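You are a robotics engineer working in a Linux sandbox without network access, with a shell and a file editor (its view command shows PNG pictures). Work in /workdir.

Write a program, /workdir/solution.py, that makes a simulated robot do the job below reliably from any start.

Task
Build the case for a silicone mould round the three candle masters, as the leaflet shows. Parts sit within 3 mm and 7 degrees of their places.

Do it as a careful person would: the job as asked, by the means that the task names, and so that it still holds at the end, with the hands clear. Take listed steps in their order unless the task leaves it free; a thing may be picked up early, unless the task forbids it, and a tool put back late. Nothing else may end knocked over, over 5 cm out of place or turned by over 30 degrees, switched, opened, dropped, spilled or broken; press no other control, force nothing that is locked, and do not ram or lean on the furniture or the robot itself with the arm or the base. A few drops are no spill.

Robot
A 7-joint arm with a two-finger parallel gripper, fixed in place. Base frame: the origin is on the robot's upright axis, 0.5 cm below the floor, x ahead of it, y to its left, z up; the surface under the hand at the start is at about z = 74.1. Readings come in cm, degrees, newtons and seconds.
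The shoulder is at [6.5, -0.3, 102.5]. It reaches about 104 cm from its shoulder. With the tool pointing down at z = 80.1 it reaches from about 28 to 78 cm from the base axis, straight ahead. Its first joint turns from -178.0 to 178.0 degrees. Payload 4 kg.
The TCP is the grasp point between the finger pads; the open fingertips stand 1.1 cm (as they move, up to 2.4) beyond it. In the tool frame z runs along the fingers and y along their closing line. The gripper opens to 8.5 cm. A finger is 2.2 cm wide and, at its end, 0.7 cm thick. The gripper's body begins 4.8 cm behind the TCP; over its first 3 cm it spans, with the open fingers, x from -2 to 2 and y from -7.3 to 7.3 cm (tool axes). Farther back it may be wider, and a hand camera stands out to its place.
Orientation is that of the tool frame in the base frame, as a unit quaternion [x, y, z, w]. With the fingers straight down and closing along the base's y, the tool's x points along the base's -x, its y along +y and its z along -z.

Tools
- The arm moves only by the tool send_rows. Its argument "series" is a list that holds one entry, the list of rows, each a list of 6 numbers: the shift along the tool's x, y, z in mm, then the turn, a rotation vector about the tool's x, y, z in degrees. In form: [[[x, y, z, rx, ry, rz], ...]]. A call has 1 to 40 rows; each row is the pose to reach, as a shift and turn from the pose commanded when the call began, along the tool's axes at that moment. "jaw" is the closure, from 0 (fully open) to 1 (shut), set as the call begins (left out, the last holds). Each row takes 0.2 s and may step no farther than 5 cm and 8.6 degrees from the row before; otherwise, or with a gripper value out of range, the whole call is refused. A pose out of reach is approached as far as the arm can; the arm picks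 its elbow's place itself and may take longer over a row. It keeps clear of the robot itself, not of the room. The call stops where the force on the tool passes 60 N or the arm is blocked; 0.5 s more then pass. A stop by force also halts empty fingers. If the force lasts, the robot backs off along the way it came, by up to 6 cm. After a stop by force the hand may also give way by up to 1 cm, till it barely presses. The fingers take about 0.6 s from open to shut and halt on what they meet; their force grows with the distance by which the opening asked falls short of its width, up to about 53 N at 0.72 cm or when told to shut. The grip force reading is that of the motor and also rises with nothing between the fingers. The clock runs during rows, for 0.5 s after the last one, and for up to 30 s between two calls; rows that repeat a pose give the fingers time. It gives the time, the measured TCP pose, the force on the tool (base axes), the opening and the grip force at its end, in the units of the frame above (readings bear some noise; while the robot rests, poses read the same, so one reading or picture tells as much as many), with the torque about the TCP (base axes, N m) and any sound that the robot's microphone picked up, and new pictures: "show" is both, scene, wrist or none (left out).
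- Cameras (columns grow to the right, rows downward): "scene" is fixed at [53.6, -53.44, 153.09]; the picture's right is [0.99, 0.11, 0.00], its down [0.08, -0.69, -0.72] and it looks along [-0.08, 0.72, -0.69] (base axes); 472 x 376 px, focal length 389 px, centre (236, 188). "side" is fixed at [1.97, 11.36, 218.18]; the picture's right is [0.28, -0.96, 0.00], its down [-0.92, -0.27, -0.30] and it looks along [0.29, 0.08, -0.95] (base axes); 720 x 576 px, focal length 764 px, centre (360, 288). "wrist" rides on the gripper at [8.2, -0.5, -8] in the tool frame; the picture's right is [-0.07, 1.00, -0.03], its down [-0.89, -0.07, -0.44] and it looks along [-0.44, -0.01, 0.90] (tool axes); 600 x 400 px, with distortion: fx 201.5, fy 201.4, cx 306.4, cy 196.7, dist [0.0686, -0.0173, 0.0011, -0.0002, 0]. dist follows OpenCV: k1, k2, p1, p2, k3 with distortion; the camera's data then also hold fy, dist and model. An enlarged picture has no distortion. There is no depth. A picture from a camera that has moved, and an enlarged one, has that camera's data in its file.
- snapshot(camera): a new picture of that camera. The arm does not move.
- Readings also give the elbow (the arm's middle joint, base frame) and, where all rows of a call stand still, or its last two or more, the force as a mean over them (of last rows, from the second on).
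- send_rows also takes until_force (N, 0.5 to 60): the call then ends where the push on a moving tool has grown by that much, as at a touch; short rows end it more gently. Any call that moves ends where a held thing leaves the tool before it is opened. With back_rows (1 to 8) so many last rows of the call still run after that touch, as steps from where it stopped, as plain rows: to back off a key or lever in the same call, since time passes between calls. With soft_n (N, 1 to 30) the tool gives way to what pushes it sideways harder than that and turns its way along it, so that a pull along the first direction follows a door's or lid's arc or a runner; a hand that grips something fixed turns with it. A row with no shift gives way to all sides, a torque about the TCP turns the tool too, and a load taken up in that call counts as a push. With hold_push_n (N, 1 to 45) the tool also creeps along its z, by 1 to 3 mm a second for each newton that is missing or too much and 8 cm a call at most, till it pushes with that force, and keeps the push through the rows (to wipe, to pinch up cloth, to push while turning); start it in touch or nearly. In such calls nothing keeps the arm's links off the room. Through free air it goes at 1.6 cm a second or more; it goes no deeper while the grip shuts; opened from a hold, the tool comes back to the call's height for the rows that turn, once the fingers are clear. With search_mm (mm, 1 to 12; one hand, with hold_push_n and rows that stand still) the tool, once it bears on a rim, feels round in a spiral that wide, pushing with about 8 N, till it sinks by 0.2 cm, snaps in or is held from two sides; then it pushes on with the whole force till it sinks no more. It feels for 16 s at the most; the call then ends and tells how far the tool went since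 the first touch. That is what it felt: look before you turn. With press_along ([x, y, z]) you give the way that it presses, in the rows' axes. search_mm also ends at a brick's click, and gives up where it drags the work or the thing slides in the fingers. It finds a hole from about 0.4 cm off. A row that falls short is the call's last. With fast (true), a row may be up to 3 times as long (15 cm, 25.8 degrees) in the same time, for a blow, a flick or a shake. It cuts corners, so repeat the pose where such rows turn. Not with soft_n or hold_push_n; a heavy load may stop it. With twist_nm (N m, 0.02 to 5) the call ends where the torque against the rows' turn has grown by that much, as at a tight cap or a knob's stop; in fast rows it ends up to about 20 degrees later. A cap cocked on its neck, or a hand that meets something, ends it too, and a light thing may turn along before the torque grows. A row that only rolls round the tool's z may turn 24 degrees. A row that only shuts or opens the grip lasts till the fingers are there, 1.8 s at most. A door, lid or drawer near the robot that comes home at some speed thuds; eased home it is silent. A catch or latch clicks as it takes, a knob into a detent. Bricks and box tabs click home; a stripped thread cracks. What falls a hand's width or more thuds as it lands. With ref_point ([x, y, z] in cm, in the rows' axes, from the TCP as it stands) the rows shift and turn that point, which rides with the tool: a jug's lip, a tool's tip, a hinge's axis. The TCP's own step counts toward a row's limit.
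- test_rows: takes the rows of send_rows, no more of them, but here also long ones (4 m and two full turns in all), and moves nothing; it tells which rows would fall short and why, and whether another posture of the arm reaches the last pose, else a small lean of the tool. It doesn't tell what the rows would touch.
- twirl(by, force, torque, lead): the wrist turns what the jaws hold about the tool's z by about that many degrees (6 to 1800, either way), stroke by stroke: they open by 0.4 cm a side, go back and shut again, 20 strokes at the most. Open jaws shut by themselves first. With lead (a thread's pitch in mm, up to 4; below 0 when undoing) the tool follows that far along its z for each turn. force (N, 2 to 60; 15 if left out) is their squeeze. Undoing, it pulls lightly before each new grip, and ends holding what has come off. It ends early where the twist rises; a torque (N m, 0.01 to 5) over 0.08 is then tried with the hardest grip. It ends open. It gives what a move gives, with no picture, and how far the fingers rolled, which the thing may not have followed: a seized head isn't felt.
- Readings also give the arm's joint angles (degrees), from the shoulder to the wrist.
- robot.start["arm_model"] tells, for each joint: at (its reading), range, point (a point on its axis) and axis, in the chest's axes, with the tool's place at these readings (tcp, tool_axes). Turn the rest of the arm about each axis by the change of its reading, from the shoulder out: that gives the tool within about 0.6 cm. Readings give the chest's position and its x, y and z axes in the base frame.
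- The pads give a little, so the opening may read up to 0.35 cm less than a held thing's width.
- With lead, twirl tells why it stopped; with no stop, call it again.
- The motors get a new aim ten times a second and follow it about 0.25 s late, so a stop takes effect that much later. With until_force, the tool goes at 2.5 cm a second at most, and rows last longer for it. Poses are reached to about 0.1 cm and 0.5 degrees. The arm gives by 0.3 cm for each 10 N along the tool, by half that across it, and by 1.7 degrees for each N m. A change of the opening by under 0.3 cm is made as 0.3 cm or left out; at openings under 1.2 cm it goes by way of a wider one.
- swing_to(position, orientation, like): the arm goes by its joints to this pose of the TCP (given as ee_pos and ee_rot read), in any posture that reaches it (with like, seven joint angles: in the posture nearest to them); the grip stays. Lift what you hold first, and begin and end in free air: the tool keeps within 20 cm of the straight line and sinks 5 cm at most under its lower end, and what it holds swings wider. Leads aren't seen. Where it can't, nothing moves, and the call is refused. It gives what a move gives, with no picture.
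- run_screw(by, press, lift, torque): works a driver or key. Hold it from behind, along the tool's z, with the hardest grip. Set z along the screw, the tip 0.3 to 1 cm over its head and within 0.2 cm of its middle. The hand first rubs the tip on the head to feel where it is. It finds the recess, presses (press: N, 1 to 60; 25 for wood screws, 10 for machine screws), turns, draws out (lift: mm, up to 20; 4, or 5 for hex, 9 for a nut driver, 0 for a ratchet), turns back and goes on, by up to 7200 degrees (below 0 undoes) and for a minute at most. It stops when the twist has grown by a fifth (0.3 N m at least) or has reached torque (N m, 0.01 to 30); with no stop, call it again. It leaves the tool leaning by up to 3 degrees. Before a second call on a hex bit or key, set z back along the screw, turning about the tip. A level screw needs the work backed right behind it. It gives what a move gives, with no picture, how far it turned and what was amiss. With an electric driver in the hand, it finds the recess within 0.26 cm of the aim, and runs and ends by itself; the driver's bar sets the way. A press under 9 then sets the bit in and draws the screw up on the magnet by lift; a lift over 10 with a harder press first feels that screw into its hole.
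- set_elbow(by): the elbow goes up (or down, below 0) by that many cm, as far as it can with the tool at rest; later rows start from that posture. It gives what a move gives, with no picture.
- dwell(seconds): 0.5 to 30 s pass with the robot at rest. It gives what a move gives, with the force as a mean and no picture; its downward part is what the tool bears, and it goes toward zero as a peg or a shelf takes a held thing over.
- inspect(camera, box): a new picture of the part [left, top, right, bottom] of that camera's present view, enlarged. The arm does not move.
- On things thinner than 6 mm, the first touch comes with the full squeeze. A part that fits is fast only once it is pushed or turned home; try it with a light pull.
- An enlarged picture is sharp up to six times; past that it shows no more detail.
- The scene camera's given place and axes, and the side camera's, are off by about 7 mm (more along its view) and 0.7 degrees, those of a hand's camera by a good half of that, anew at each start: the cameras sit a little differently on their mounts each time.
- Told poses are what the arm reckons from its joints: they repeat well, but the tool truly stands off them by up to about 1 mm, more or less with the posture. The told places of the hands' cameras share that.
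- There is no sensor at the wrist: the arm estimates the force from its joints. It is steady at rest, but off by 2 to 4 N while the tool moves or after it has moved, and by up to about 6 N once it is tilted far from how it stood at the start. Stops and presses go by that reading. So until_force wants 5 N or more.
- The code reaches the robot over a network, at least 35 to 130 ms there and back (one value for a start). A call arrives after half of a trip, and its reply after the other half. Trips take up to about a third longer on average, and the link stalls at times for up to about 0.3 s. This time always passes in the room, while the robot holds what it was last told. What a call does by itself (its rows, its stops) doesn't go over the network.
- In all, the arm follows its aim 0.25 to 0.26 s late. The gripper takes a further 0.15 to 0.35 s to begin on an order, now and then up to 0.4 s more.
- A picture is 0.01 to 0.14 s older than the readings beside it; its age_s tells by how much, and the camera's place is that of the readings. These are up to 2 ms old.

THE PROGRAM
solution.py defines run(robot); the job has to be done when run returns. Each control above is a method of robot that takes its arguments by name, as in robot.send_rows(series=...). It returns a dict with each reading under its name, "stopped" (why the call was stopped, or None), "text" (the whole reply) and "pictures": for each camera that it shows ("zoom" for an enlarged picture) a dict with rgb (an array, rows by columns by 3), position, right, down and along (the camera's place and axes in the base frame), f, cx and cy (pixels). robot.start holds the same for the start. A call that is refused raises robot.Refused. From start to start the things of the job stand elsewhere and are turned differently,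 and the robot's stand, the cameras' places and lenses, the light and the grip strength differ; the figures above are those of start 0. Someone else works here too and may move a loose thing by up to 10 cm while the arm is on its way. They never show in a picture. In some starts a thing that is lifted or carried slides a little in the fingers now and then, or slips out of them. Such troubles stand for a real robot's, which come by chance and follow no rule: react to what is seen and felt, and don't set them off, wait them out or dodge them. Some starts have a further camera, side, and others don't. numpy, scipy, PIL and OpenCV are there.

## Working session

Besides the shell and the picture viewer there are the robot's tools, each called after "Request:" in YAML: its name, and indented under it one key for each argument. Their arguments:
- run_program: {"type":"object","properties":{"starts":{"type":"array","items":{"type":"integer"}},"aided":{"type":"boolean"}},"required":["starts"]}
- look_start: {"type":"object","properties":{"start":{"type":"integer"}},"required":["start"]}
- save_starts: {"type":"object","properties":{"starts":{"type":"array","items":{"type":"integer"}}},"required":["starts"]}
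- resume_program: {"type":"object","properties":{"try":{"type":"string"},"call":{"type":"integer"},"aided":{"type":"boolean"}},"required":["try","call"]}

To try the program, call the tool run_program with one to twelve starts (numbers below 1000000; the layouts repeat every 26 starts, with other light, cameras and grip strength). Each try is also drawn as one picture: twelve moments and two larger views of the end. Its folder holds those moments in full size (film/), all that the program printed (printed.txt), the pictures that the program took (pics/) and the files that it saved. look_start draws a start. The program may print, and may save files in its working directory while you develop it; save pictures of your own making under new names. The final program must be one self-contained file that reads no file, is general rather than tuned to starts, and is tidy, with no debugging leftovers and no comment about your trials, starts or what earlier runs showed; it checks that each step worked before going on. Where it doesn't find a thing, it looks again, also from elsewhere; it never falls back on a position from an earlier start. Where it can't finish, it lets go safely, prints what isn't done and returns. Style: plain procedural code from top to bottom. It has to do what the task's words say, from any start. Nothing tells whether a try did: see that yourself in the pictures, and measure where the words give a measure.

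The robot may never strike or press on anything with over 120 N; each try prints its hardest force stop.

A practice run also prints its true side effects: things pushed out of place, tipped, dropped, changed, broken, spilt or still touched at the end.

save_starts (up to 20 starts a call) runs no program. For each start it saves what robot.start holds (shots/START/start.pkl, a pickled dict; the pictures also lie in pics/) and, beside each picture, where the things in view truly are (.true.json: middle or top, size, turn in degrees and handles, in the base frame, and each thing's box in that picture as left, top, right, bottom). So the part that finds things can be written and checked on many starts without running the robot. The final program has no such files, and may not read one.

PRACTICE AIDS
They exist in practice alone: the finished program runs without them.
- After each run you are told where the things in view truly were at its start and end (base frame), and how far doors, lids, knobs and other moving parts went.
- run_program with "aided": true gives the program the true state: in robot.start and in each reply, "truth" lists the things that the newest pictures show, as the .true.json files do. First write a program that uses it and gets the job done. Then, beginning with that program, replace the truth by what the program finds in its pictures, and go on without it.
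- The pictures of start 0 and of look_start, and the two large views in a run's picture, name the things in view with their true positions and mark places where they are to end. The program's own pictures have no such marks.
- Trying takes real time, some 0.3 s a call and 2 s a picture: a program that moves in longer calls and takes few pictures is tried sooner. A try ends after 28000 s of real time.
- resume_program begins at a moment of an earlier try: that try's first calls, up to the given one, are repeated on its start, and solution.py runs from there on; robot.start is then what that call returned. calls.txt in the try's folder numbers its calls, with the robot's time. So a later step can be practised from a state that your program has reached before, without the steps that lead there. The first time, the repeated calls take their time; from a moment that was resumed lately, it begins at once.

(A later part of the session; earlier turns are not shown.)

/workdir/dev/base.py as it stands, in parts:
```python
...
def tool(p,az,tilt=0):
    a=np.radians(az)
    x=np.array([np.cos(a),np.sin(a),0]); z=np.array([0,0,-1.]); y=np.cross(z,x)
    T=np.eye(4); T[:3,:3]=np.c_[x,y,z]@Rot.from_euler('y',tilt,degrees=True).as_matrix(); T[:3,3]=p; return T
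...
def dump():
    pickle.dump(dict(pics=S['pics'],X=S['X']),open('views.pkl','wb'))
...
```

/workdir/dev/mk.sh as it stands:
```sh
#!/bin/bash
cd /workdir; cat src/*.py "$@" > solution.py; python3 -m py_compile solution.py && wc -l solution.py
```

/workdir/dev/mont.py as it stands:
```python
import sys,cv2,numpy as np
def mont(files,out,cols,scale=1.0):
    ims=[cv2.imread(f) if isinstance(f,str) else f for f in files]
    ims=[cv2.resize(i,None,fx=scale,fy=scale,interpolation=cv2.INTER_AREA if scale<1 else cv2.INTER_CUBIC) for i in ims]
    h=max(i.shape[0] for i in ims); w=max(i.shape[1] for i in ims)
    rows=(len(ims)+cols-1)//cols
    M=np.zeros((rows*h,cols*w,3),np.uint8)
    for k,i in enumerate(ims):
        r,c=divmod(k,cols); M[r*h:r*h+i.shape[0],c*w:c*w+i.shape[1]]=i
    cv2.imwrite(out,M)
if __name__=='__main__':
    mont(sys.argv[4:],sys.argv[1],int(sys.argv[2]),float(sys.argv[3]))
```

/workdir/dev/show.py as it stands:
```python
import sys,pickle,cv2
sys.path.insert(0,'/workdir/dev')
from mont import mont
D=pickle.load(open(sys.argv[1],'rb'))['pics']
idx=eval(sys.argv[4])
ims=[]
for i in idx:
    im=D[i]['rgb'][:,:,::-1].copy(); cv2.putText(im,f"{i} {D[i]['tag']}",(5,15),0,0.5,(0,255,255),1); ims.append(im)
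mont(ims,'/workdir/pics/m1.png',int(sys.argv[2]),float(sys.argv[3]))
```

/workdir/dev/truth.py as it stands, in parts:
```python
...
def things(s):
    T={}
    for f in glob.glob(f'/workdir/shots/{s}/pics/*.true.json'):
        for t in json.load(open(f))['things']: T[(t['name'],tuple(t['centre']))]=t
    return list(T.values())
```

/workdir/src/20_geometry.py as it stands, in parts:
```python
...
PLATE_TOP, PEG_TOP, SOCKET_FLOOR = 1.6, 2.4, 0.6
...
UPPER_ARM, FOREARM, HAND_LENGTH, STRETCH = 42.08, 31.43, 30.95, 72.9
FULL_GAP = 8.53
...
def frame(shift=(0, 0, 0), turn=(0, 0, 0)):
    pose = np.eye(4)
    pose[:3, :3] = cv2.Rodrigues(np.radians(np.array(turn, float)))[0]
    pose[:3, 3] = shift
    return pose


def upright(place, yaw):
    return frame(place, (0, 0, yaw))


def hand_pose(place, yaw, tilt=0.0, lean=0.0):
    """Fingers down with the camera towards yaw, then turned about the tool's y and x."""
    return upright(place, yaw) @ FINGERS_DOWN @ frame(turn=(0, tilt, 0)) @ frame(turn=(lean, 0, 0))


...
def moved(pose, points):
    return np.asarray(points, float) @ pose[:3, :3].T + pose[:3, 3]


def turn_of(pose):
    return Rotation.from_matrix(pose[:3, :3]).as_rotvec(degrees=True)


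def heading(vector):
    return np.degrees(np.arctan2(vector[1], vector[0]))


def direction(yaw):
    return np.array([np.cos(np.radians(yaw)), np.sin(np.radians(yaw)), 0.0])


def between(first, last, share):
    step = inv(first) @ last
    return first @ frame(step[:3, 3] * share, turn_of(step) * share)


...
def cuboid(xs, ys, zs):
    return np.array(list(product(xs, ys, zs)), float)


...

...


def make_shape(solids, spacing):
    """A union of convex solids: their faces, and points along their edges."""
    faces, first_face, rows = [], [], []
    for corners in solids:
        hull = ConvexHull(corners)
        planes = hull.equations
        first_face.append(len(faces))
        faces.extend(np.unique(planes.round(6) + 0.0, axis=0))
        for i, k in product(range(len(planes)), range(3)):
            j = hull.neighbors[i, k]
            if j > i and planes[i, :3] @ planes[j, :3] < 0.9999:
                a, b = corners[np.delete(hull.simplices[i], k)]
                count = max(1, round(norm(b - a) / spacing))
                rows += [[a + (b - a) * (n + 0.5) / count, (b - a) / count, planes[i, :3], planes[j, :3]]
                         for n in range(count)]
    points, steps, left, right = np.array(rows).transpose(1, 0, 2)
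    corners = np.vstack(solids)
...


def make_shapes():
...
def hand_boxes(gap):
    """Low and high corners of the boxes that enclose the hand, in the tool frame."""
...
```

Request:
run_program:
  starts: [2,5,7]
  aided: true

```text
start 2: the program ran to its end; ended at 50 s after 28 calls; force stops 0; side effects: none; picture: runs/007_start2/film.png
truly, at the start (base frame, cm): mould case plate middle [58.7, 36.4, 74.3], turned 145.0 degrees; corner post middle [45.2, 14.5, 77.4], turned -59.0 degrees; corner post middle [46.7, 10.6, 77.4], turned -55.0 degrees; corner post middle [69.3, 6.8, 77.4], turned -6.0 degrees; corner post middle [56.6, 14.2, 77.4], turned -46.0 degrees; bubble candle master middle [29.9, 52.9, 75.6], turned 171.0 degrees; fluted candle master middle [46.9, 25.1, 75.7], turned 12.0 degrees; stepped candle master middle [24.1, 71.9, 75.6], turned 117.0 degrees; long wall panel middle [45.3, 63.9, 76.9], turned 85.0 degrees; short wall panel middle [41.1, 64.2, 76.9], turned 85.0 degrees; tie bar middle [36.1, 46.1, 73.9], turned -83.0 degrees; long wall panel middle [78.1, 21.0, 76.9], turned 137.0 degrees; short wall panel middle [75.3, 18.0, 76.9], turned 137.0 degrees; tie bar middle [72.1, -5.3, 73.9], turned 16.0 degrees; panel block middle [43.2, 64.1, 74.1], turned -95.0 degrees
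truly, at the end (base frame, cm): mould case plate middle [58.7, 36.4, 74.3], turned 145.0 degrees; corner post middle [45.2, 14.5, 77.4], turned -59.0 degrees; corner post middle [46.7, 10.6, 77.4], turned -55.0 degrees; corner post middle [69.3, 6.8, 77.4], turned -6.0 degrees; corner post middle [56.6, 14.2, 77.4], turned -46.0 degrees; bubble candle master middle [29.9, 52.9, 75.6], turned 171.0 degrees; fluted candle master middle [46.9, 25.1, 75.7], turned 12.0 degrees; stepped candle master middle [24.1, 71.9, 75.6], turned 117.0 degrees; long wall panel middle [45.3, 63.9, 76.9], turned 85.0 degrees; short wall panel middle [41.1, 64.2, 76.9], turned 85.0 degrees; tie bar middle [36.1, 46.1, 73.9], turned -83.0 degrees; long wall panel middle [78.1, 21.0, 76.9], turned 137.0 degrees; short wall panel middle [75.3, 18.0, 76.9], turned 137.0 degrees; tie bar middle [72.1, -5.3, 73.9], turned 16.0 degrees; leaflet middle [80.6, 51.6, 85.4], turned -59.0 degrees; panel block middle [76.7, 19.5, 74.1], turned -43.0 degrees
26.205020666122437

start 5: the program ran to its end; ended at 49 s after 28 calls; force stops 0; side effects: none; picture: runs/007_start5/film.png
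truly, at the start (base frame, cm): mould case plate middle [63.4, 27.1, 66.1], turned -54.0 degrees; corner post middle [48.9, 8.2, 68.8], turned -50.0 degrees; corner post middle [50.0, 0.6, 68.8], turned -45.0 degrees; corner post middle [65.0, 4.2, 68.8], turned -20.0 degrees; corner post middle [60.6, -0.2, 68.8], turned -77.0 degrees; bubble candle master middle [43.0, 31.5, 67.3], turned 70.0 degrees; fluted candle master middle [24.4, 68.2, 67.4], turned -135.0 degrees; stepped candle master middle [48.0, 17.9, 67.3], turned 36.0 degrees; long wall panel middle [41.1, 46.8, 68.4], turned 90.0 degrees; short wall panel middle [36.7, 46.7, 68.4], turned 90.0 degrees; tie bar middle [31.3, 64.8, 65.8], turned 150.0 degrees; long wall panel middle [78.9, 6.3, 68.4], turned 114.0 degrees; short wall panel middle [74.9, 4.6, 68.4], turned -66.0 degrees; tie bar middle [64.4, -20.7, 65.8], turned 30.0 degrees; panel block middle [38.9, 46.7, 66.0], turned -90.0 degrees
truly, at the end (base frame, cm): mould case plate middle [63.4, 27.1, 66.1], turned -54.0 degrees; corner post middle [48.9, 8.2, 68.8], turned -50.0 degrees; corner post middle [50.0, 0.6, 68.8], turned -45.0 degrees; corner post middle [65.0, 4.2, 68.8], turned -20.0 degrees; corner post middle [60.6, -0.2, 68.8], turned -77.0 degrees; bubble candle master middle [43.0, 31.5, 67.3], turned 70.0 degrees; fluted candle master middle [24.4, 68.2, 67.4], turned -135.0 degrees; stepped candle master middle [48.0, 17.9, 67.3], turned 36.0 degrees; long wall panel middle [41.1, 46.8, 68.4], turned 90.0 degrees; short wall panel middle [36.7, 46.7, 68.4], turned 90.0 degrees; tie bar middle [31.3, 64.8, 65.8], turned 150.0 degrees; long wall panel middle [78.9, 6.3, 68.4], turned 114.0 degrees; short wall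 panel middle [74.9, 4.6, 68.4], turned -66.0 degrees; tie bar middle [64.4, -20.7, 65.8], turned 30.0 degrees; leaflet middle [80.4, 47.0, 76.4], turned -56.0 degrees; panel block middle [76.9, 5.4, 66.0], turned -66.0 degrees
24.375155448913574

start 7: the program ran to its end; ended at 47 s after 28 calls; force stops 0; side effects: none; picture: runs/007_start7/film.png
truly, at the start (base frame, cm): mould case plate middle [50.7, 42.1, 73.5], turned -122.0 degrees; corner post middle [60.6, 27.0, 76.6], turned -55.0 degrees; corner post middle [47.5, 25.1, 76.6], turned -78.0 degrees; corner post middle [49.8, 17.2, 76.6], turned -8.0 degrees; corner post middle [57.8, 14.5, 76.6], turned -83.0 degrees; bubble candle master middle [51.0, 75.8, 74.9], turned -61.0 degrees; fluted candle master middle [41.9, 52.9, 74.9], turned 52.0 degrees; stepped candle master middle [24.4, 49.3, 74.9], turned 163.0 degrees; long wall panel middle [32.9, 65.1, 76.1], turned 130.0 degrees; short wall panel middle [29.9, 62.6, 76.1], turned 130.0 degrees; tie bar middle [20.8, 60.0, 73.1], turned -124.0 degrees; long wall panel middle [76.5, 26.7, 76.1], turned 113.0 degrees; short wall panel middle [73.0, 25.1, 76.1], turned 113.0 degrees; tie bar middle [67.4, 4.9, 73.1], turned -34.0 degrees; panel block middle [31.4, 63.9, 73.3], turned -50.0 degrees
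truly, at the end (base frame, cm): mould case plate middle [50.7, 42.1, 73.5], turned -122.0 degrees; corner post middle [60.6, 27.0, 76.6], turned -55.0 degrees; corner post middle [47.5, 25.1, 76.6], turned -78.0 degrees; corner post middle [49.8, 17.2, 76.6], turned -8.0 degrees; corner post middle [57.8, 14.5, 76.6], turned -83.0 degrees; bubble candle master middle [51.0, 75.8, 74.9], turned -61.0 degrees; fluted candle master middle [41.9, 52.9, 74.9], turned 52.0 degrees; stepped candle master middle [24.4, 49.3, 74.9], turned 163.0 degrees; long wall panel middle [32.9, 65.1, 76.1], turned 130.0 degrees; short wall panel middle [29.9, 62.6, 76.1], turned 130.0 degrees; tie bar middle [20.8, 60.0, 73.1], turned -124.0 degrees; long wall panel middle [76.5, 26.7, 76.1], turned 113.0 degrees; short wall panel middle [73.0, 25.1, 76.1], turned 113.0 degrees; tie bar middle [67.4, 4.9, 73.1], turned -34.0 degrees; leaflet middle [72.4, 59.7, 85.9], turned -39.0 degrees; panel block middle [31.4, 63.9, 73.3], turned -50.0 degrees
24.119615077972412
```

```bash
cd /workdir; ls runs; python3 dev/show.py runs/*_start2/views.pkl 4 0.75 "range(14)"
```

```text
003_start0
004_start0
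005_start0
006_start0
007_start2
007_start5
007_start7
```

View /workdir/pics/m1.png

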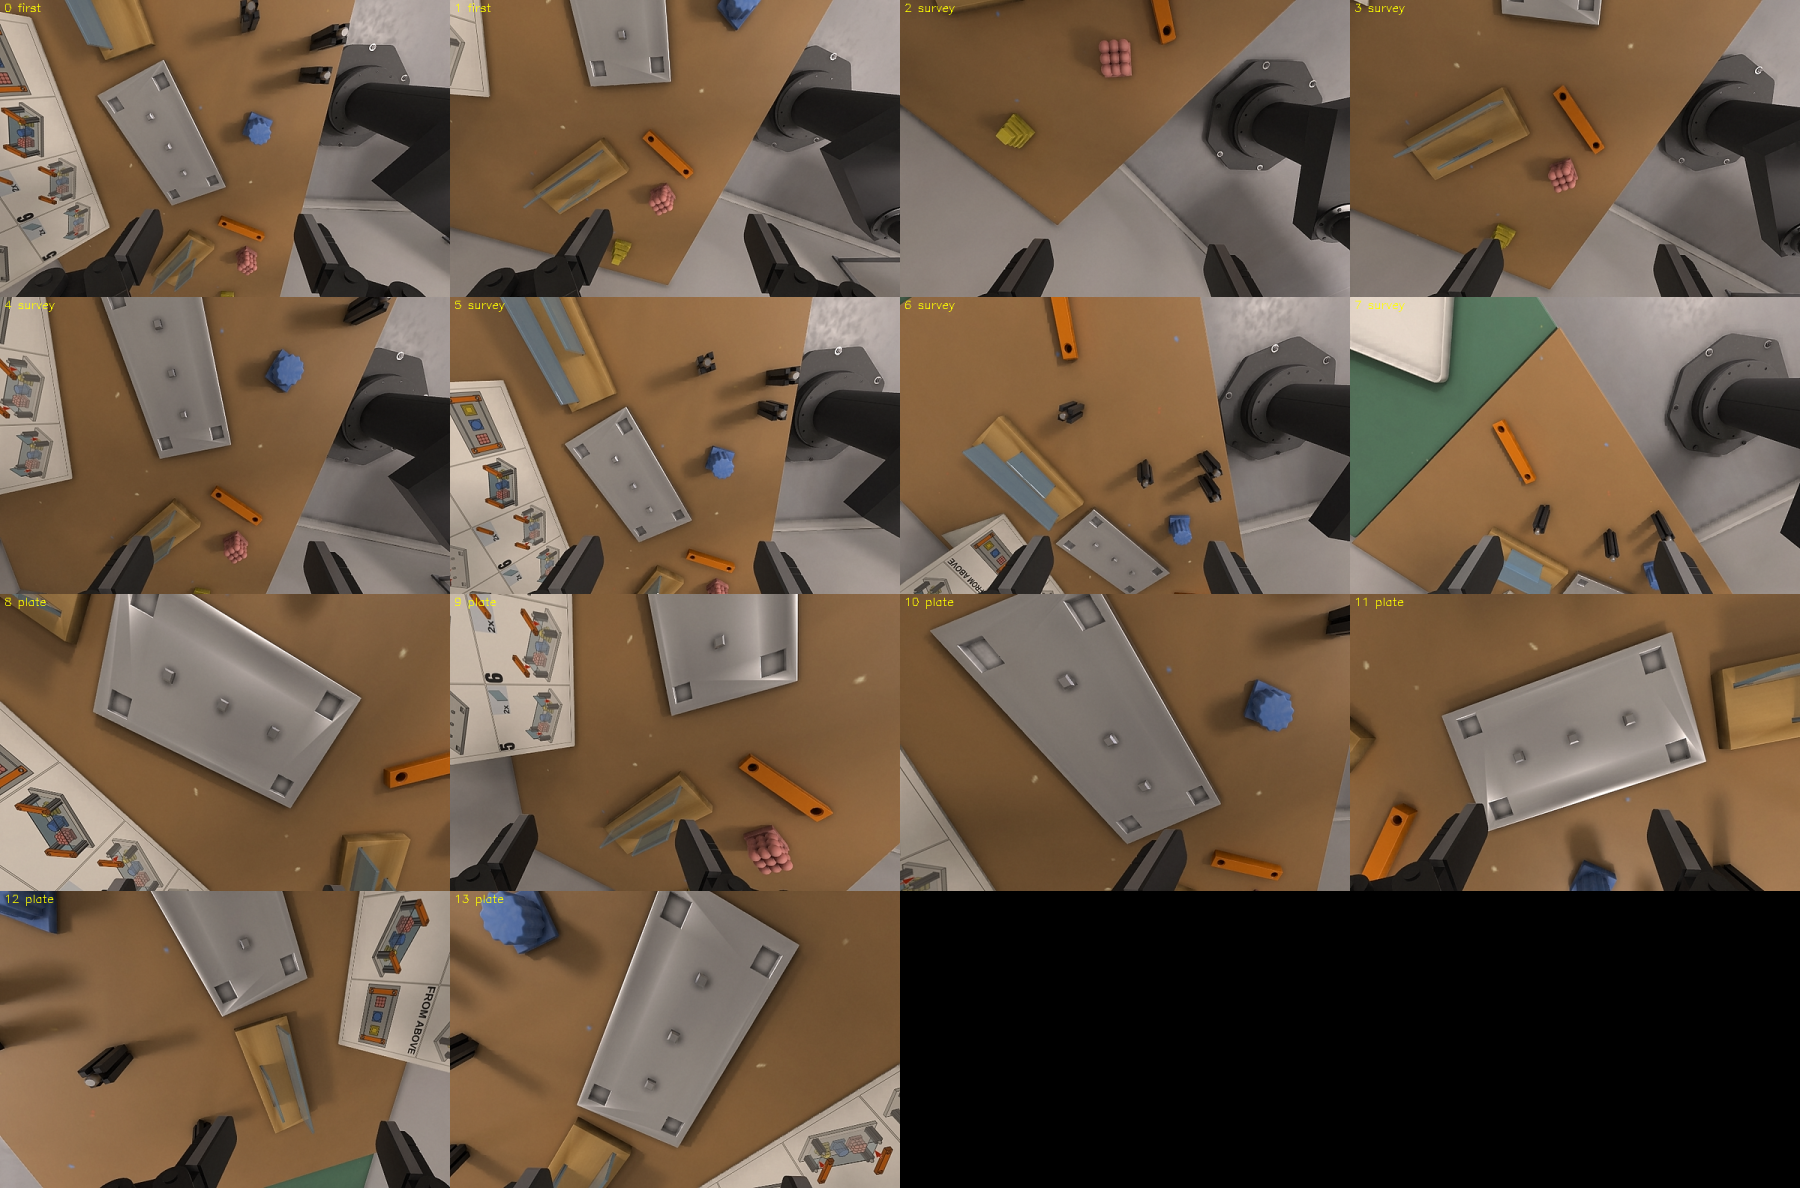

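```bash
cd /workdir; cat > src/30_motion.py <<'E'
# ---------------------------------------------------------------- reach and clearance

def posture(w, pose, stretch=STRETCH):
    """Joint angles that give this tool pose with the elbow up, or None."""
    wrist = pose[:3, 3] - HAND_LENGTH * pose[:3, 2] - w.shoulder
    span = norm(wrist)
    if not 30 < span <= stretch or norm(wrist[:2]) < 22:
        return None
    bend = np.arccos((span ** 2 - UPPER_ARM ** 2 - FOREARM ** 2) / (2 * UPPER_ARM * FOREARM))
    slope = (np.arctan2(norm(wrist[:2]), wrist[2])
             - np.arctan2(FOREARM * np.sin(bend), UPPER_ARM + FOREARM * np.cos(bend)))
    slope, bend = np.degrees([slope, bend])
    rest = frame(turn=(0, -slope - bend, 0)) @ frame(turn=(0, 0, -heading(wrist))) @ pose
    twist = -heading(rest[:2, 2])
    nod = np.degrees(np.arccos(np.clip(rest[2, 2], -1, 1)))
    roll = heading(rest[2, :2])
    if abs(twist) > 100 or not 15 < nod < 112 or abs(roll) > 165:
        return None
    return np.array([heading(wrist), slope, 0.0, bend, twist, nod, roll])


def pose_at(w, joints):
    pose = frame(w.shoulder)
    lengths = (0, 0, 0, UPPER_ARM, FOREARM, 0, HAND_LENGTH)
    axes = np.array([(0, 0, 1), (0, 1, 0), (0, 0, -1), (0, 1, 0), (0, 0, -1), (0, 1, 0), (0, 0, -1)])
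    for length, axis, angle in zip(lengths, axes, joints):
        pose = pose @ frame((0, 0, length), axis * angle)
    return pose @ frame(turn=(0, 0, 180))


def bearing(w, place):
    return heading(np.asarray(place)[:2] - w.shoulder[:2])


def within_reach(w, pose, stretch=STRETCH - 0.5):
    """The pose, drawn towards the robot as far as the arm's length demands."""
    wrist = pose[:3, 3] - HAND_LENGTH * pose[:3, 2] - w.shoulder
    excess = norm(wrist[:2]) - np.sqrt(max(stretch ** 2 - wrist[2] ** 2, 1.0))
    return frame(-max(excess + 0.01, 0) * direction(heading(wrist))) @ pose


def solid_pose(w, thing):
    """Takes a thing's model coordinates to the base frame."""
    return thing.pose if thing.kind == "leaflet" else thing.pose @ w.scale


def skin(w, thing):
    """Points spread over a thing's surface, in the base frame."""
    return moved(solid_pose(w, thing), w.shapes[thing.kind].skin)


def obstacles(w, *except_for):
    clouds = [skin(w, t) for t in w.things if t is not w.held and not any(t is e for e in except_for)]
    return np.vstack(clouds + [np.zeros((0, 3))])


def box_clearance(boxes, points):
    """Least distance from the boxes to the points, up to 3 cm."""
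    near = points[((points > boxes[:, 0].min(0) - 3) & (points < boxes[:, 1].max(0) + 3)).all(1)]
    outside = np.maximum(boxes[:, None, 0] - near, near - boxes[:, None, 1]).clip(0)
    return np.sqrt((outside ** 2).sum(2).min(initial=9.0))


def hand_clearance(pose, gap, cloud):
    return box_clearance(hand_boxes(gap), moved(inv(pose), cloud))


def load_clearance(w, pose, cloud):
    """Clearance of the hand and of what it holds."""
    clearance = hand_clearance(pose, w.gap, cloud)
    if w.held is not None:
        shape = w.shapes[w.held.kind]
        box = moved(w.scale, [shape.low, shape.high])[None]
        clearance = min(clearance, box_clearance(box, moved(inv(pose @ w.grip), cloud)))
    return clearance


# ---------------------------------------------------------------- moving

def note(w, reply):
    """Keeps the readings of a reply."""
    w.reply = reply
    w.tool = frame(reply["ee_pos"], Rotation.from_quat(reply["ee_rot"]).as_rotvec(degrees=True))
    w.gap = reply["finger_gap"]
    if w.held is not None:
        w.held.pose = w.tool @ w.grip


def glide(w, goals, speed=12.0, rest=0, **options):
    """Moves in straight lines through the goals, at cm a second. False if it was stopped."""
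    rows, last = [], w.aim
    for goal in goals:
        step = inv(last) @ goal
        count = int(max(norm(step[:3, 3]) / (0.2 * speed), norm(turn_of(step)) / 6.0)) + 1
        for k in range(1, count + 1):
            row = inv(w.aim) @ between(last, goal, k / count)
            rows.append(np.r_[10 * row[:3, 3], turn_of(row)].round(4).tolist())
        last = goal
    rows += rows[-1:] * rest
    if len(rows) > 40:
        halves = [goals[:-1], goals[-1:]] if len(goals) > 1 else [[between(w.aim, last, 0.5)], goals]
        return glide(w, halves[0], speed, **options) and glide(w, halves[1], speed, rest, **options)
    note(w, w.robot.send_rows(series=[rows], **options))
    w.aim = w.tool if w.reply["stopped"] else last
    return not w.reply["stopped"]


def set_gap(w, gap):
    """Sets the opening and waits for the fingers."""
    glide(w, [w.aim], rest=5, jaw=float(np.clip(1 - gap / FULL_GAP, 0, 1)))


def swing(w, goal):
    """Goes by the joints to a pose in free air. False if it did not get there."""
    joints = posture(w, goal)
    if joints is None:
        return False
    try:
        note(w, w.robot.swing_to(position=goal[:3, 3].tolist(), like=joints.tolist(),
                                 orientation=Rotation.from_matrix(goal[:3, :3]).as_quat().tolist()))
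    except w.robot.Refused:
        return False
    w.aim = w.tool if w.reply["stopped"] else goal
    return not w.reply["stopped"]


def route_clearance(w, route, cloud):
    """Least clearance on a way by the joints through these poses; below zero if there is no such way."""
    stops = [np.array(w.reply["joint angles"])] + [posture(w, pose) for pose in route]
    if any(joints is None for joints in stops):
        return -1.0
    least = 3.0
    for first, last in zip(stops, stops[1:]):
        way = [pose_at(w, q) for q in np.linspace(first, last, int(np.abs(last - first).max() / 2.5) + 3)]
        if norm((way[0] + way[-1])[:3, 3] / 2 - pose_at(w, (first + last) / 2)[:3, 3]) > 17:
            return -1.0
        least = min([least] + [load_clearance(w, pose, cloud) for pose in way[1:]])
    return least


def travel(w, goal):
    """Swings to the goal, by a way round where the direct one comes near something."""
    cloud = obstacles(w)
    start, end = np.array(w.reply["joint angles"]), posture(w, goal)
    if end is None:
        return False
    middle = pose_at(w, (start + end) / 2)
    routes = [[goal]]
    for up, inward in ((1, 0), (4, 0), (4, 10), (8, 0), (10, 12)):
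        detour = [within_reach(w, frame((0, 0, up) - inward * direction(bearing(w, p[:3, 3]))) @ p)
                  for p in (w.aim, middle, goal)]
        routes += [[detour[1], goal], detour + [goal]]
    best, most = None, 0.3
    for route in routes:
        clearance = route_clearance(w, route, cloud)
        if clearance > most:
            best, most = route, clearance
        if most > 2.0:
            break
    return best is not None and all(swing(w, pose) for pose in best)


E
cat > src/40_pictures.py <<'E'
# ---------------------------------------------------------------- pictures

def told_pose(shot):
    """A camera's pose as the robot tells it."""
    axes = np.column_stack([shot["right"], shot["down"], shot["along"]])
    return frame(shot["position"], Rotation.from_matrix(axes).as_rotvec(degrees=True))


def eye(w, picture):
    """A picture's camera pose, with the measured error of its mount taken out."""
    return picture.told @ w.mount_error[picture.camera]


def pixels(picture, points):
    """Pixels of points given in the camera's frame."""
    return points[..., :2] / np.maximum(points[..., 2:], 0.1) * picture.f + picture.centre


def sample(image, spots, outside=0.0):
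    """Values of an image at an array of pixels."""
    flat = np.clip(spots.reshape(-1, 2), -5, 5000).astype(np.float32)
    grid = np.resize(flat, (len(flat) // 1000 + 1, 1000, 2)) if len(flat) else np.zeros((1, 1, 2), np.float32)
    values = cv2.remap(image, grid, None, cv2.INTER_LINEAR, borderValue=(outside,) * 4)
    return values.reshape(-1, *image.shape[2:])[:len(flat)].reshape(spots.shape[:-1] + image.shape[2:])


def behind_box(low, high, origin, points):
    """Which points a box hides from the origin."""
    rays = points - origin + 1e-9
    a, b = (low - origin) / rays, (high - origin) / rays
    enter, leave = np.minimum(a, b).max(-1), np.maximum(a, b).min(-1)
    return (enter < leave) & (leave > 0) & (enter < 1 - 0.15 / norm(rays, axis=-1))


def make_picture(w, camera, shot):
    """A picture with its camera, and with the mask of what the hand leaves free."""
    picture = SimpleNamespace(camera=camera, told=told_pose(shot), f=shot["f"], maps={},
                              centre=np.array([shot["cx"], shot["cy"]]) - 0.5,
                              rgb=cv2.GaussianBlur(shot["rgb"].astype(np.float32), (0, 0), 0.8))
    if camera == "wrist":
        w.tool = picture.told @ inv(w.mount)
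    height, width = picture.rgb.shape[:2]
    spots = np.stack(np.meshgrid(np.linspace(1.5, width - 2.5, width // 4),
                                 np.linspace(1.5, height - 2.5, height // 4)), -1)
    in_tool = inv(w.tool) @ eye(w, picture)
    far = moved(in_tool, 300 * np.dstack([(spots - picture.centre) / picture.f, np.ones(spots.shape[:2])]))
    margin = 0.12 if w.calibrated and camera == "wrist" else 0.7
    boxes = hand_boxes(w.gap)[:9 if camera == "wrist" else None]
    hidden = np.any([behind_box(low - margin, high + margin, in_tool[:3, 3], far) for low, high in boxes], 0)
    picture.free = (cv2.resize(hidden.astype(np.float32), (width, height)) < 0.2).astype(np.float32)
    picture.free[:4] = picture.free[-4:] = picture.free[:, :4] = picture.free[:, -4:] = 0
    return picture


def take_picture(w, points=None, margin=1.5, camera="wrist"):
    """An enlarged picture of these points, or of the hand camera's wide view."""
    lens = w.robot.start["pictures"][camera]
    size = np.array(lens["rgb"].shape[1::-1], float)
    low, high = np.array([0.13, 0.0]) * size, np.array([0.87, 0.74]) * size
    if points is not None:
        pose = (w.tool @ w.mount if camera == "wrist" else told_pose(lens)) @ w.mount_error[camera]
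        seen = moved(inv(pose), points)
        depth = np.maximum(seen[:, 2:], 2.0)
        low, high = [((seen[:, :2] + side) / depth * lens["f"] + (lens["cx"], lens["cy"])).clip(0, size)
                     for side in (-margin, margin)]
        low, high = low.min(0), high.max(0)
        half = size / 2 * np.clip(((high - low) / size).max(), 1 / 6, 1)
        middle = np.clip((low + high) / 2, half, size - half)
        low, high = middle - half, middle + half
    reply = w.robot.inspect(camera=camera, box=np.r_[low, high].round().astype(int).tolist())
    return make_picture(w, camera, reply["pictures"]["zoom"])


def view_pose(w, target, yaw, height, tilt=0.0, lean=0.0, aside=0.0):
    """A tool pose whose camera, so high over the target, has it in clear view of the fingers."""
    slant = np.degrees(np.arctan2(-w.mount[0, 2], w.mount[2, 2])) / 2 - 3 - tilt
    camera = (target + (0, 0, height) + height * np.tan(np.radians(slant)) * direction(yaw)
              + aside * direction(yaw + 90))
    pose = hand_pose((0, 0, 0), yaw, tilt, lean)
    return within_reach(w, frame(camera - (pose @ w.mount)[:3, 3]) @ pose)


E
cat > src/45_colour.py <<'E'
# ---------------------------------------------------------------- colours

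def tint(rgb):
    """Two coordinates of a colour that do not depend on its brightness."""
    logs = np.log(np.asarray(rgb, np.float32) + 4)
    return np.stack([logs[..., 0] - logs[..., 1], logs[..., 2] - logs[..., 1]], -1)


def ramp(value, zero, one):
    return np.clip((value - zero) / (one - zero), 0, 1).astype(np.float32)


def guess_colours(w, picture):
    """First guess of neutral grey and of the table's colour, from one wide picture."""
    colours = picture.rgb[::3, ::3][picture.free[::3, ::3] > 0]
    colours = colours[colours.max(1) > 0.45 * np.percentile(colours.max(1), 90)]
    tints = tint(colours)
    w.grey = np.median(colours[colours.min(1) >= np.percentile(colours.min(1), 80)], 0)
    strength = norm(tints - tint(w.grey), axis=1)
    w.table_colour = np.median(colours[strength >= np.percentile(strength, 60)], 0)


def likeness(w, picture, kind):
    """For each pixel, from 0 to 1, how well its colour suits this kind of thing."""
    if kind not in picture.maps:
        tints = tint(picture.rgb) - tint(w.grey)
        table = tint(w.table_colour) - tint(w.grey)
        value = picture.rgb.max(2) / w.grey.max()
        suits = ramp(norm(tints, axis=2), 0.6 * min(norm(table), 0.4), 0.3 * min(norm(table), 0.4)) * ramp(value, 0.3, 0.45)
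        picture.maps[kind] = suits
    return picture.maps[kind]


E
cat > src/50_fit.py <<'E'
# ---------------------------------------------------------------- fitting models to edges

def rays_hit(shape, origin, rays):
    """Which rays from the origin meet the shape."""
    slope = rays @ shape.faces[:, :3].T + 1e-12
    reach = -(shape.faces[:, :3] @ origin + shape.faces[:, 3]) / slope
    enter = np.maximum.reduceat(np.where(slope < 0, reach, -np.inf), shape.first_face, axis=1)
    leave = np.minimum.reduceat(np.where(slope > 0, reach, np.inf), shape.first_face, axis=1)
    return (enter < leave).any(1)


def unhidden(w, picture, points, others):
    """Which points, given in the base frame, lie behind none of the other things."""
    seen = np.ones(points.shape[:-1], bool)
    for thing in others:
        if thing.kind != "leaflet":
            back, shape = inv(solid_pose(w, thing)), w.shapes[thing.kind]
            seen &= ~behind_box(shape.low, shape.high, moved(back, eye(w, picture)[:3, 3]), moved(back, points))
    return seen


def outline(shape, picture, to_camera):
    """Model points on the shape's outline, their pixels, and the outward normals there."""
    back = inv(to_camera)
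    sight = back[:3, 3] - shape.points
    rim = np.flatnonzero(((sight * shape.left).sum(1) > 0) != ((sight * shape.right).sum(1) > 0))
    points = shape.points[rim]
    seen = moved(to_camera, points)
    spots = pixels(picture, seen)
    along = pixels(picture, moved(to_camera, points + 0.1 * shape.steps[rim])) - spots
    outward = pixels(picture, moved(to_camera, points + 0.01 * (shape.left + shape.right)[rim])) - spots
    normals = along[:, ::-1] * (1, -1) / (norm(along, axis=1, keepdims=True) + 1e-12)
    normals *= np.sign((normals * outward).sum(1, keepdims=True))
    beside = np.c_[(spots + 2 * normals - picture.centre) / picture.f, np.ones(len(spots))]
    keep = (seen[:, 2] > 1) & ~rays_hit(shape, back[:3, 3], beside @ back[:3, :3].T)
    return points[keep], spots[keep], normals[keep]


def find_edges(w, picture, kind, spots, normals, reach):
    """For each outline pixel, the offset along its normal to the likeliest edge; NaN if there is none."""
    offsets = np.arange(-reach - 1, reach + 1.1, 0.5)
    lines = spots[:, None] + offsets[:, None] * normals[:, None]
    along = (normals[:, ::-1] * (1, -1))[:, None]
    profile = sum(sample(picture.rgb, lines + k * along) for k in (-1.5, 0, 1.5)) / 3
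    strength = norm(np.diff(np.sqrt(profile), axis=1)[:, 1:] + np.diff(np.sqrt(profile), axis=1)[:, :-1], axis=2)
    before, here, after = strength[:, :-2], strength[:, 1:-1], strength[:, 2:]
    lines, offsets = lines[:, 2:-2], offsets[2:-2]
    suits = likeness(w, picture, kind)
    contrast = sample(suits, lines - 2.5 * normals[:, None]) - sample(suits, lines + 2.5 * normals[:, None])
    peaks = (here >= before) & (here >= after) & (here > 0.13) & (sample(picture.free, lines) > 0.9)
    merit = peaks * np.sqrt(here) * (0.5 + contrast.clip(-0.3)) * np.exp(-0.5 * (offsets / reach) ** 2)
    pick = np.arange(len(spots)), merit.argmax(1)
    curve = np.minimum(before[pick] - 2 * here[pick] + after[pick], -1e-6)
    found = offsets[pick[1]] + 0.25 * np.clip((before[pick] - after[pick]) / curve, -1, 1)
    return np.where(merit[pick] > 0, found, np.nan)


def fit(w, sights, place, spread, reaches=(8, 5, 3, 3)):
    """Fits parameters, which start at zero with the given spread, to the edges in pictures.

    A sight is a kind, a picture and the things that may be in the way. place(parameters) gives,
    for each sight, the matrix from the model to the camera. The result holds the parameters,
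    their remaining spread and, for each sight, how many outline points are in view and how many
    of them lie on an edge.
    """
    spread = np.asarray(spread, float)
    values = np.zeros(len(spread))
    for reach in reaches:
        matches, in_view = [], []
        for (kind, picture, others), to_camera in zip(sights, place(values)):
            points, spots, normals = outline(w.shapes[kind], picture, to_camera)
            keep = sample(picture.free, spots) > 0.9
            keep &= unhidden(w, picture, moved(eye(w, picture) @ to_camera, points), others)
            points, spots, normals = points[keep], spots[keep], normals[keep]
            offsets = find_edges(w, picture, kind, spots, normals, reach)
            keep = np.isfinite(offsets)
            matches.append((picture, points[keep], (spots + offsets[:, None] * normals)[keep], normals[keep]))
            in_view.append(len(points))

        def misses(trial):
            return [((pixels(picture, moved(to_camera, points)) - edges) * normals).sum(1)
                    for (picture, points, edges, normals), to_camera in zip(matches, place(trial))]

        miss = np.concatenate(misses(values))
        slopes = np.column_stack([(np.concatenate(misses(values + step)) - miss) * 1000
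                                  for step in np.diag(spread / 1000)])
        change = np.zeros(len(spread))
        for width in np.geomspace(reach / 2, max(0.5, reach / 8), 8):
            weights = 0.25 / (1 + ((miss + slopes @ change) / width) ** 2) ** 2
            normal = slopes.T @ (weights[:, None] * slopes) + np.eye(len(spread))
            change = -np.linalg.solve(normal, slopes.T @ (weights * miss) + values / spread)
        values = values + change * spread
    on_edge = np.array([(np.abs(miss) < 1.0 + 0.0012 * match[0].f).sum()
                        for miss, match in zip(misses(values), matches)])
    return SimpleNamespace(values=values, spread=np.sqrt(np.diag(inv(normal))) * spread, in_view=np.array(in_view),
                           on_edge=on_edge, share=on_edge.sum() / max(sum(in_view), 20))


def fit_pose(w, kind, pose, pictures, others, spread, reaches=(8, 5, 3, 3)):
    """Refines a pose by a shift and a turn along its own axes. The result also holds the pose."""
    scale = np.eye(4) if kind == "leaflet" else w.scale
    views = [inv(eye(w, picture)) @ pose for picture in pictures]
    result = fit(w, [(kind, picture, others) for picture in pictures],
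                 lambda v: [view @ frame(v[:3], v[3:]) @ scale for view in views], spread, reaches)
    result.pose = pose @ frame(result.values[:3], result.values[3:])
    return result


E
cat > src/55_plate.py <<'E'
# ---------------------------------------------------------------- the plate and the cameras

def table_grid(middle, yaw, z, half=60.0, cell=0.5):
    ticks = np.arange(-half, half + cell / 2, cell)
    x, y = np.meshgrid(ticks, ticks)
    return moved(upright((middle[0], middle[1], z), yaw), np.dstack([x, y, 0 * x]))


def spot_plate(w, picture, z, sizes):
    """The grey rectangle of the plate's shape at height z: its merit, middle, yaw and scale."""
    evidence = (2 * likeness(w, picture, "plate") - 1) * picture.free
    best = (-1.0, None, None, None)
    for yaw in range(0, 180, 3):
        grid = table_grid(eye(w, picture)[:3, 3], yaw, z, 45.0)
        flat = sample(evidence, pixels(picture, moved(inv(eye(w, picture)), grid)))
        for size in sizes:
            inner = 2 * np.round(np.array([25, 13.5]) * size - 0.5).astype(int) + 1
            outer = inner + 6
            inside, total = [cv2.boxFilter(flat, -1, tuple(k.tolist()), normalize=False) for k in (inner, outer)]
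            merit = inside / inner.prod() / 2 - (total - inside) / (outer.prod() - inner.prod()) / 2
            if merit.max() > best[0]:
                best = (merit.max(), grid.reshape(-1, 3)[merit.argmax()], yaw, size)
    return best


def find_plate(w):
    """Finds the plate in two views, which give its height and scale. False if it is not seen."""
    scene = w.robot.start["pictures"]["scene"]
    high = w.tool[2, 3]
    level = high - 28
    centre = bearing(w, scene["position"] + scene["along"] * (level - scene["position"][2]) / scene["along"][2])
    sizes = np.geomspace(0.68, 1.45, 20)
    for side in (-5, 12, -22, 28, -38):
        place = (w.shoulder + 50 * direction(centre + side)) * (1, 1, 0) + (0, 0, high)
        if not travel(w, within_reach(w, hand_pose(place, centre + side - 90, lean=8))):
            continue
        picture = take_picture(w)
        guess_colours(w, picture)
        merit, middle, _, _ = spot_plate(w, picture, level, sizes)
        if merit < 0.45:
            continue
        rays = []
        for aside in (-14, 0):
            travel(w, view_pose(w, middle, bearing(w, middle) - 90, 36, lean=10, aside=aside))
            picture = take_picture(w)
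            rays.append((eye(w, picture)[:3, 3], *spot_plate(w, picture, level, sizes)))
        (eye_a, merit_a, middle_a, _, _), (eye_b, merit_b, middle_b, yaw, size) = rays
        depths = np.linalg.lstsq(np.c_[middle_a - eye_a, eye_b - middle_b], eye_b - eye_a, rcond=None)[0]
        if min(merit_a, merit_b) > 0.6 and 0.7 < size * depths[1] < 1.4:
            w.scale = np.diag([size * depths[1], size * depths[1], 1.0, 1.0])
            top = eye_b + depths[1] * (middle_b - eye_b)
            w.plate = SimpleNamespace(kind="plate", pose=upright(top - (0, 0, PLATE_TOP), yaw), placed=True)
            w.things.append(w.plate)
            return True
    return False


def corners_of(w, thing):
    return moved(solid_pose(w, thing), w.shapes[thing.kind].box)


def calibrate_hand_camera(w):
    """Measures the plate and the error of the hand camera's mount together, from views all round."""
    middle = moved(w.plate.pose, (0, 0, PLATE_TOP))
    pictures = []
    for yaw, tilt, lean, aside, height in ((-145, -8, 0, 0, 30), (-90, 0, 25, 0, 30), (-80, 0, 0, -13, 34),
                                           (0, 22, 0, 0, 28), (80, 0, 0, 13, 34), (90, 0, -25, 0, 30),
                                           (145, -8, 0, 0, 30)):
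        if travel(w, view_pose(w, middle, bearing(w, middle) + yaw, height, tilt, lean, aside)):
            pictures.append(take_picture(w, corners_of(w, w.plate), 3.0))
    if len(pictures) < 4:
        return False
    for reaches in ((40, 30, 20, 12), (8, 5, 3, 3)):
        def unpack(v):
            return (w.plate.pose @ upright(v[:3], v[3]), w.scale + np.diag([v[4], v[4], 0, 0]),
                    w.mount_error["wrist"] @ frame(v[5:8], v[8:]))

        def place(v):
            pose, scale, error = unpack(v)
            return [inv(picture.told @ error) @ pose @ scale for picture in pictures]

        result = fit(w, [("plate", picture, []) for picture in pictures], place,
                     (2, 2, 3, 5, 0.1, 0.5, 0.5, 0.7, 0.5, 0.5, 0.5), reaches)
        w.plate.pose, w.scale, w.mount_error["wrist"] = unpack(result.values)
    w.calibrated = result.share > 0.6
    return w.calibrated


E
python3 - <<'E'
s=open('/workdir/src/20_geometry.py').read()
s=s.replace('''    corners = np.vstack(solids)
    return SimpleNamespace(solids=solids, faces=np.array(faces), first_face=first_face, points=points,
                           steps=steps, left=left, right=right, low=corners.min(0), high=corners.max(0),
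                           box=cuboid(*zip(corners.min(0), corners.max(0))))
''','''    corners = np.vstack(solids)
    low, high = corners.min(0) * (1, 1, 0), corners.max(0)
    box = cuboid(*zip(low, high))
    return SimpleNamespace(faces=np.array(faces), first_face=first_face, points=points, steps=steps,
                           left=left, right=right, low=low, high=high, box=box,
                           skin=surface_points(corners if len(solids) == 1 else box, max(0.5, spacing)))
''')
s=s.replace('''def make_shape(solids''','''def surface_points(corners, spacing):
    """Points over the faces of a block whose corners are ordered as by cuboid."""
    edges = corners[[4, 2, 1]] - corners[0]
    shares = np.array(list(product(*[np.linspace(0, 1, int(norm(edge) / spacing) + 2) for edge in edges])))
    return corners[0] + shares[((shares == 0) | (shares == 1)).any(1)] @ edges


def make_shape(solids''')
open('/workdir/src/20_geometry.py','w').write(s)
E
cat > src/90_run.py <<'E'
def make_world(robot):
    """All that the program knows of the robot and the table."""
    start = robot.start
    w = SimpleNamespace(robot=robot, shapes=make_shapes(), things=[], held=None, grip=None, scale=np.eye(4),
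                        mount_error={"wrist": np.eye(4), "scene": np.eye(4)}, calibrated=False)
    note(w, start)
    w.aim = w.tool
    w.mount = inv(w.tool) @ told_pose(start["pictures"]["wrist"])
    first, second = start["arm_model"]["point"][:2]
    w.shoulder = start["chest position"] + np.r_[first[:2], second[2]] @ np.array(start["chest axes"])
    return w


E
cat > dev/rec.py <<'E'

# ---- development harness: records every call
import pickle, time, traceback
class Rec:
    def __init__(s, robot):
        s.r=robot; s.start=robot.start; s.Refused=robot.Refused; s.log=[]
    def __getattr__(s,n):
        def f(**k):
            try: r=getattr(s.r,n)(**k)
            except s.Refused as e:
                s.log.append((n,k,str(e))); print('REFUSED',n,e); raise
            q=dict(r); q['pictures']={c:{**p,'rgb':None} for c,p in r.get('pictures',{}).items()}
            s.log.append((n,k,q)); return r
        return f
    def save(s): pickle.dump((s.start,s.log),open('log.pkl','wb'))
E
cat dev/rec.py - > dev/collect.py <<'E'
def run(robot):
    robot=Rec(robot)
    try:
        w=make_world(robot)
        ok=find_plate(w); a=(w.plate.pose[:3,3].round(1),w.scale[0,0].round(3))
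        ok2=calibrate_hand_camera(w)
        print(ok,a,ok2,w.plate.pose[:3,3].round(2),w.scale[0,0].round(3))
        c=bearing(w,w.plate.pose[:3,3])
        for side in (42,25,8,-8,-25,-42):
            place=(w.shoulder+55*direction(c+side))*(1,1,0)+(0,0,w.plate.pose[2,3]+31)
            if travel(w,within_reach(w,hand_pose(place,c+side-90,lean=12))): take_picture(w)
            else: print('no travel')
    finally: robot.save()
E
dev/mk.sh dev/collect.py
```

```text
680 solution.py
```

Request:
run_program:
  starts: [7,22]
  aided: true

```text
start 7: the program ran to its end; ended at 59 s after 32 calls; force stops 0; side effects: none; picture: runs/008_start7/film.png
truly, at the start (base frame, cm): mould case plate middle [50.7, 42.1, 73.5], turned -122.0 degrees; corner post middle [60.6, 27.0, 76.6], turned -55.0 degrees; corner post middle [47.5, 25.1, 76.6], turned -78.0 degrees; corner post middle [49.8, 17.2, 76.6], turned -8.0 degrees; corner post middle [57.8, 14.5, 76.6], turned -83.0 degrees; bubble candle master middle [51.0, 75.8, 74.9], turned -61.0 degrees; fluted candle master middle [41.9, 52.9, 74.9], turned 52.0 degrees; stepped candle master middle [24.4, 49.3, 74.9], turned 163.0 degrees; long wall panel middle [32.9, 65.1, 76.1], turned 130.0 degrees; short wall panel middle [29.9, 62.6, 76.1], turned 130.0 degrees; tie bar middle [20.8, 60.0, 73.1], turned -124.0 degrees; long wall panel middle [76.5, 26.7, 76.1], turned 113.0 degrees; short wall panel middle [73.0, 25.1, 76.1], turned 113.0 degrees; tie bar middle [67.4, 4.9, 73.1], turned -34.0 degrees; panel block middle [31.4, 63.9, 73.3], turned -50.0 degrees
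truly, at the end (base frame, cm): mould case plate middle [50.7, 42.1, 73.5], turned -122.0 degrees; corner post middle [60.6, 27.0, 76.6], turned -55.0 degrees; corner post middle [47.5, 25.1, 76.6], turned -78.0 degrees; corner post middle [49.8, 17.2, 76.6], turned -8.0 degrees; corner post middle [57.8, 14.5, 76.6], turned -83.0 degrees; bubble candle master middle [51.0, 75.8, 74.9], turned -61.0 degrees; fluted candle master middle [41.9, 52.9, 74.9], turned 52.0 degrees; stepped candle master middle [24.4, 49.3, 74.9], turned 163.0 degrees; long wall panel middle [32.9, 65.1, 76.1], turned 130.0 degrees; short wall panel middle [29.9, 62.6, 76.1], turned 130.0 degrees; tie bar middle [20.8, 60.0, 73.1], turned -124.0 degrees; long wall panel middle [76.5, 26.7, 76.1], turned 113.0 degrees; short wall panel middle [73.0, 25.1, 76.1], turned 113.0 degrees; tie bar middle [67.4, 4.9, 73.1], turned -34.0 degrees; panel block middle [74.8, 25.9, 73.3], turned -67.0 degrees
True (array([50.7, 42.4, 71.4]), np.float64(0.899)) True [50.75 42.05 72.37] 0.874

start 22: the program ran to its end; ended at 65 s after 32 calls; force stops 0; side effects: none; picture: runs/008_start22/film.png
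truly, at the start (base frame, cm): mould case plate middle [46.8, 20.4, 85.9], turned -136.0 degrees; corner post middle [52.4, 7.1, 89.4], turned -27.0 degrees; corner post middle [20.6, 43.2, 89.4], turned -57.0 degrees; corner post middle [57.1, -0.5, 89.4], turned -82.0 degrees; corner post middle [40.1, 32.7, 89.4], turned -87.0 degrees; bubble candle master middle [44.3, 56.9, 87.5], turned 118.0 degrees; fluted candle master middle [69.8, -6.5, 87.5], turned -133.0 degrees; stepped candle master middle [58.6, 5.8, 87.5], turned 164.0 degrees; long wall panel middle [30.8, 56.8, 88.9], turned 128.0 degrees; short wall panel middle [27.0, 53.8, 88.9], turned 128.0 degrees; tie bar middle [14.9, 54.0, 85.5], turned 10.0 degrees; long wall panel middle [73.5, 8.0, 88.9], turned 140.0 degrees; short wall panel middle [70.4, 4.4, 88.9], turned 140.0 degrees; tie bar middle [88.2, 18.4, 85.5], turned 58.0 degrees
truly, at the end (base frame, cm): mould case plate middle [46.8, 20.4, 85.9], turned -136.0 degrees; corner post middle [52.4, 7.1, 89.4], turned -27.0 degrees; corner post middle [20.6, 43.2, 89.4], turned -57.0 degrees; corner post middle [57.1, -0.5, 89.4], turned -82.0 degrees; corner post middle [40.1, 32.7, 89.4], turned -87.0 degrees; bubble candle master middle [44.3, 56.9, 87.5], turned 118.0 degrees; fluted candle master middle [69.8, -6.5, 87.5], turned -133.0 degrees; stepped candle master middle [58.6, 5.8, 87.5], turned 164.0 degrees; long wall panel middle [30.8, 56.8, 88.9], turned 128.0 degrees; short wall panel middle [27.0, 53.8, 88.9], turned 128.0 degrees; tie bar middle [14.9, 54.0, 85.5], turned 10.0 degrees; long wall panel middle [73.5, 8.0, 88.9], turned 140.0 degrees; short wall panel middle [70.4, 4.4, 88.9], turned 140.0 degrees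; tie bar middle [88.2, 18.4, 85.5], turned 58.0 degrees; panel block middle [71.9, 6.2, 85.7], turned -40.0 degrees
True (array([46.4, 20.6, 83.8]), np.float64(1.164)) True [46.67 20.42 84.83] 1.082
```

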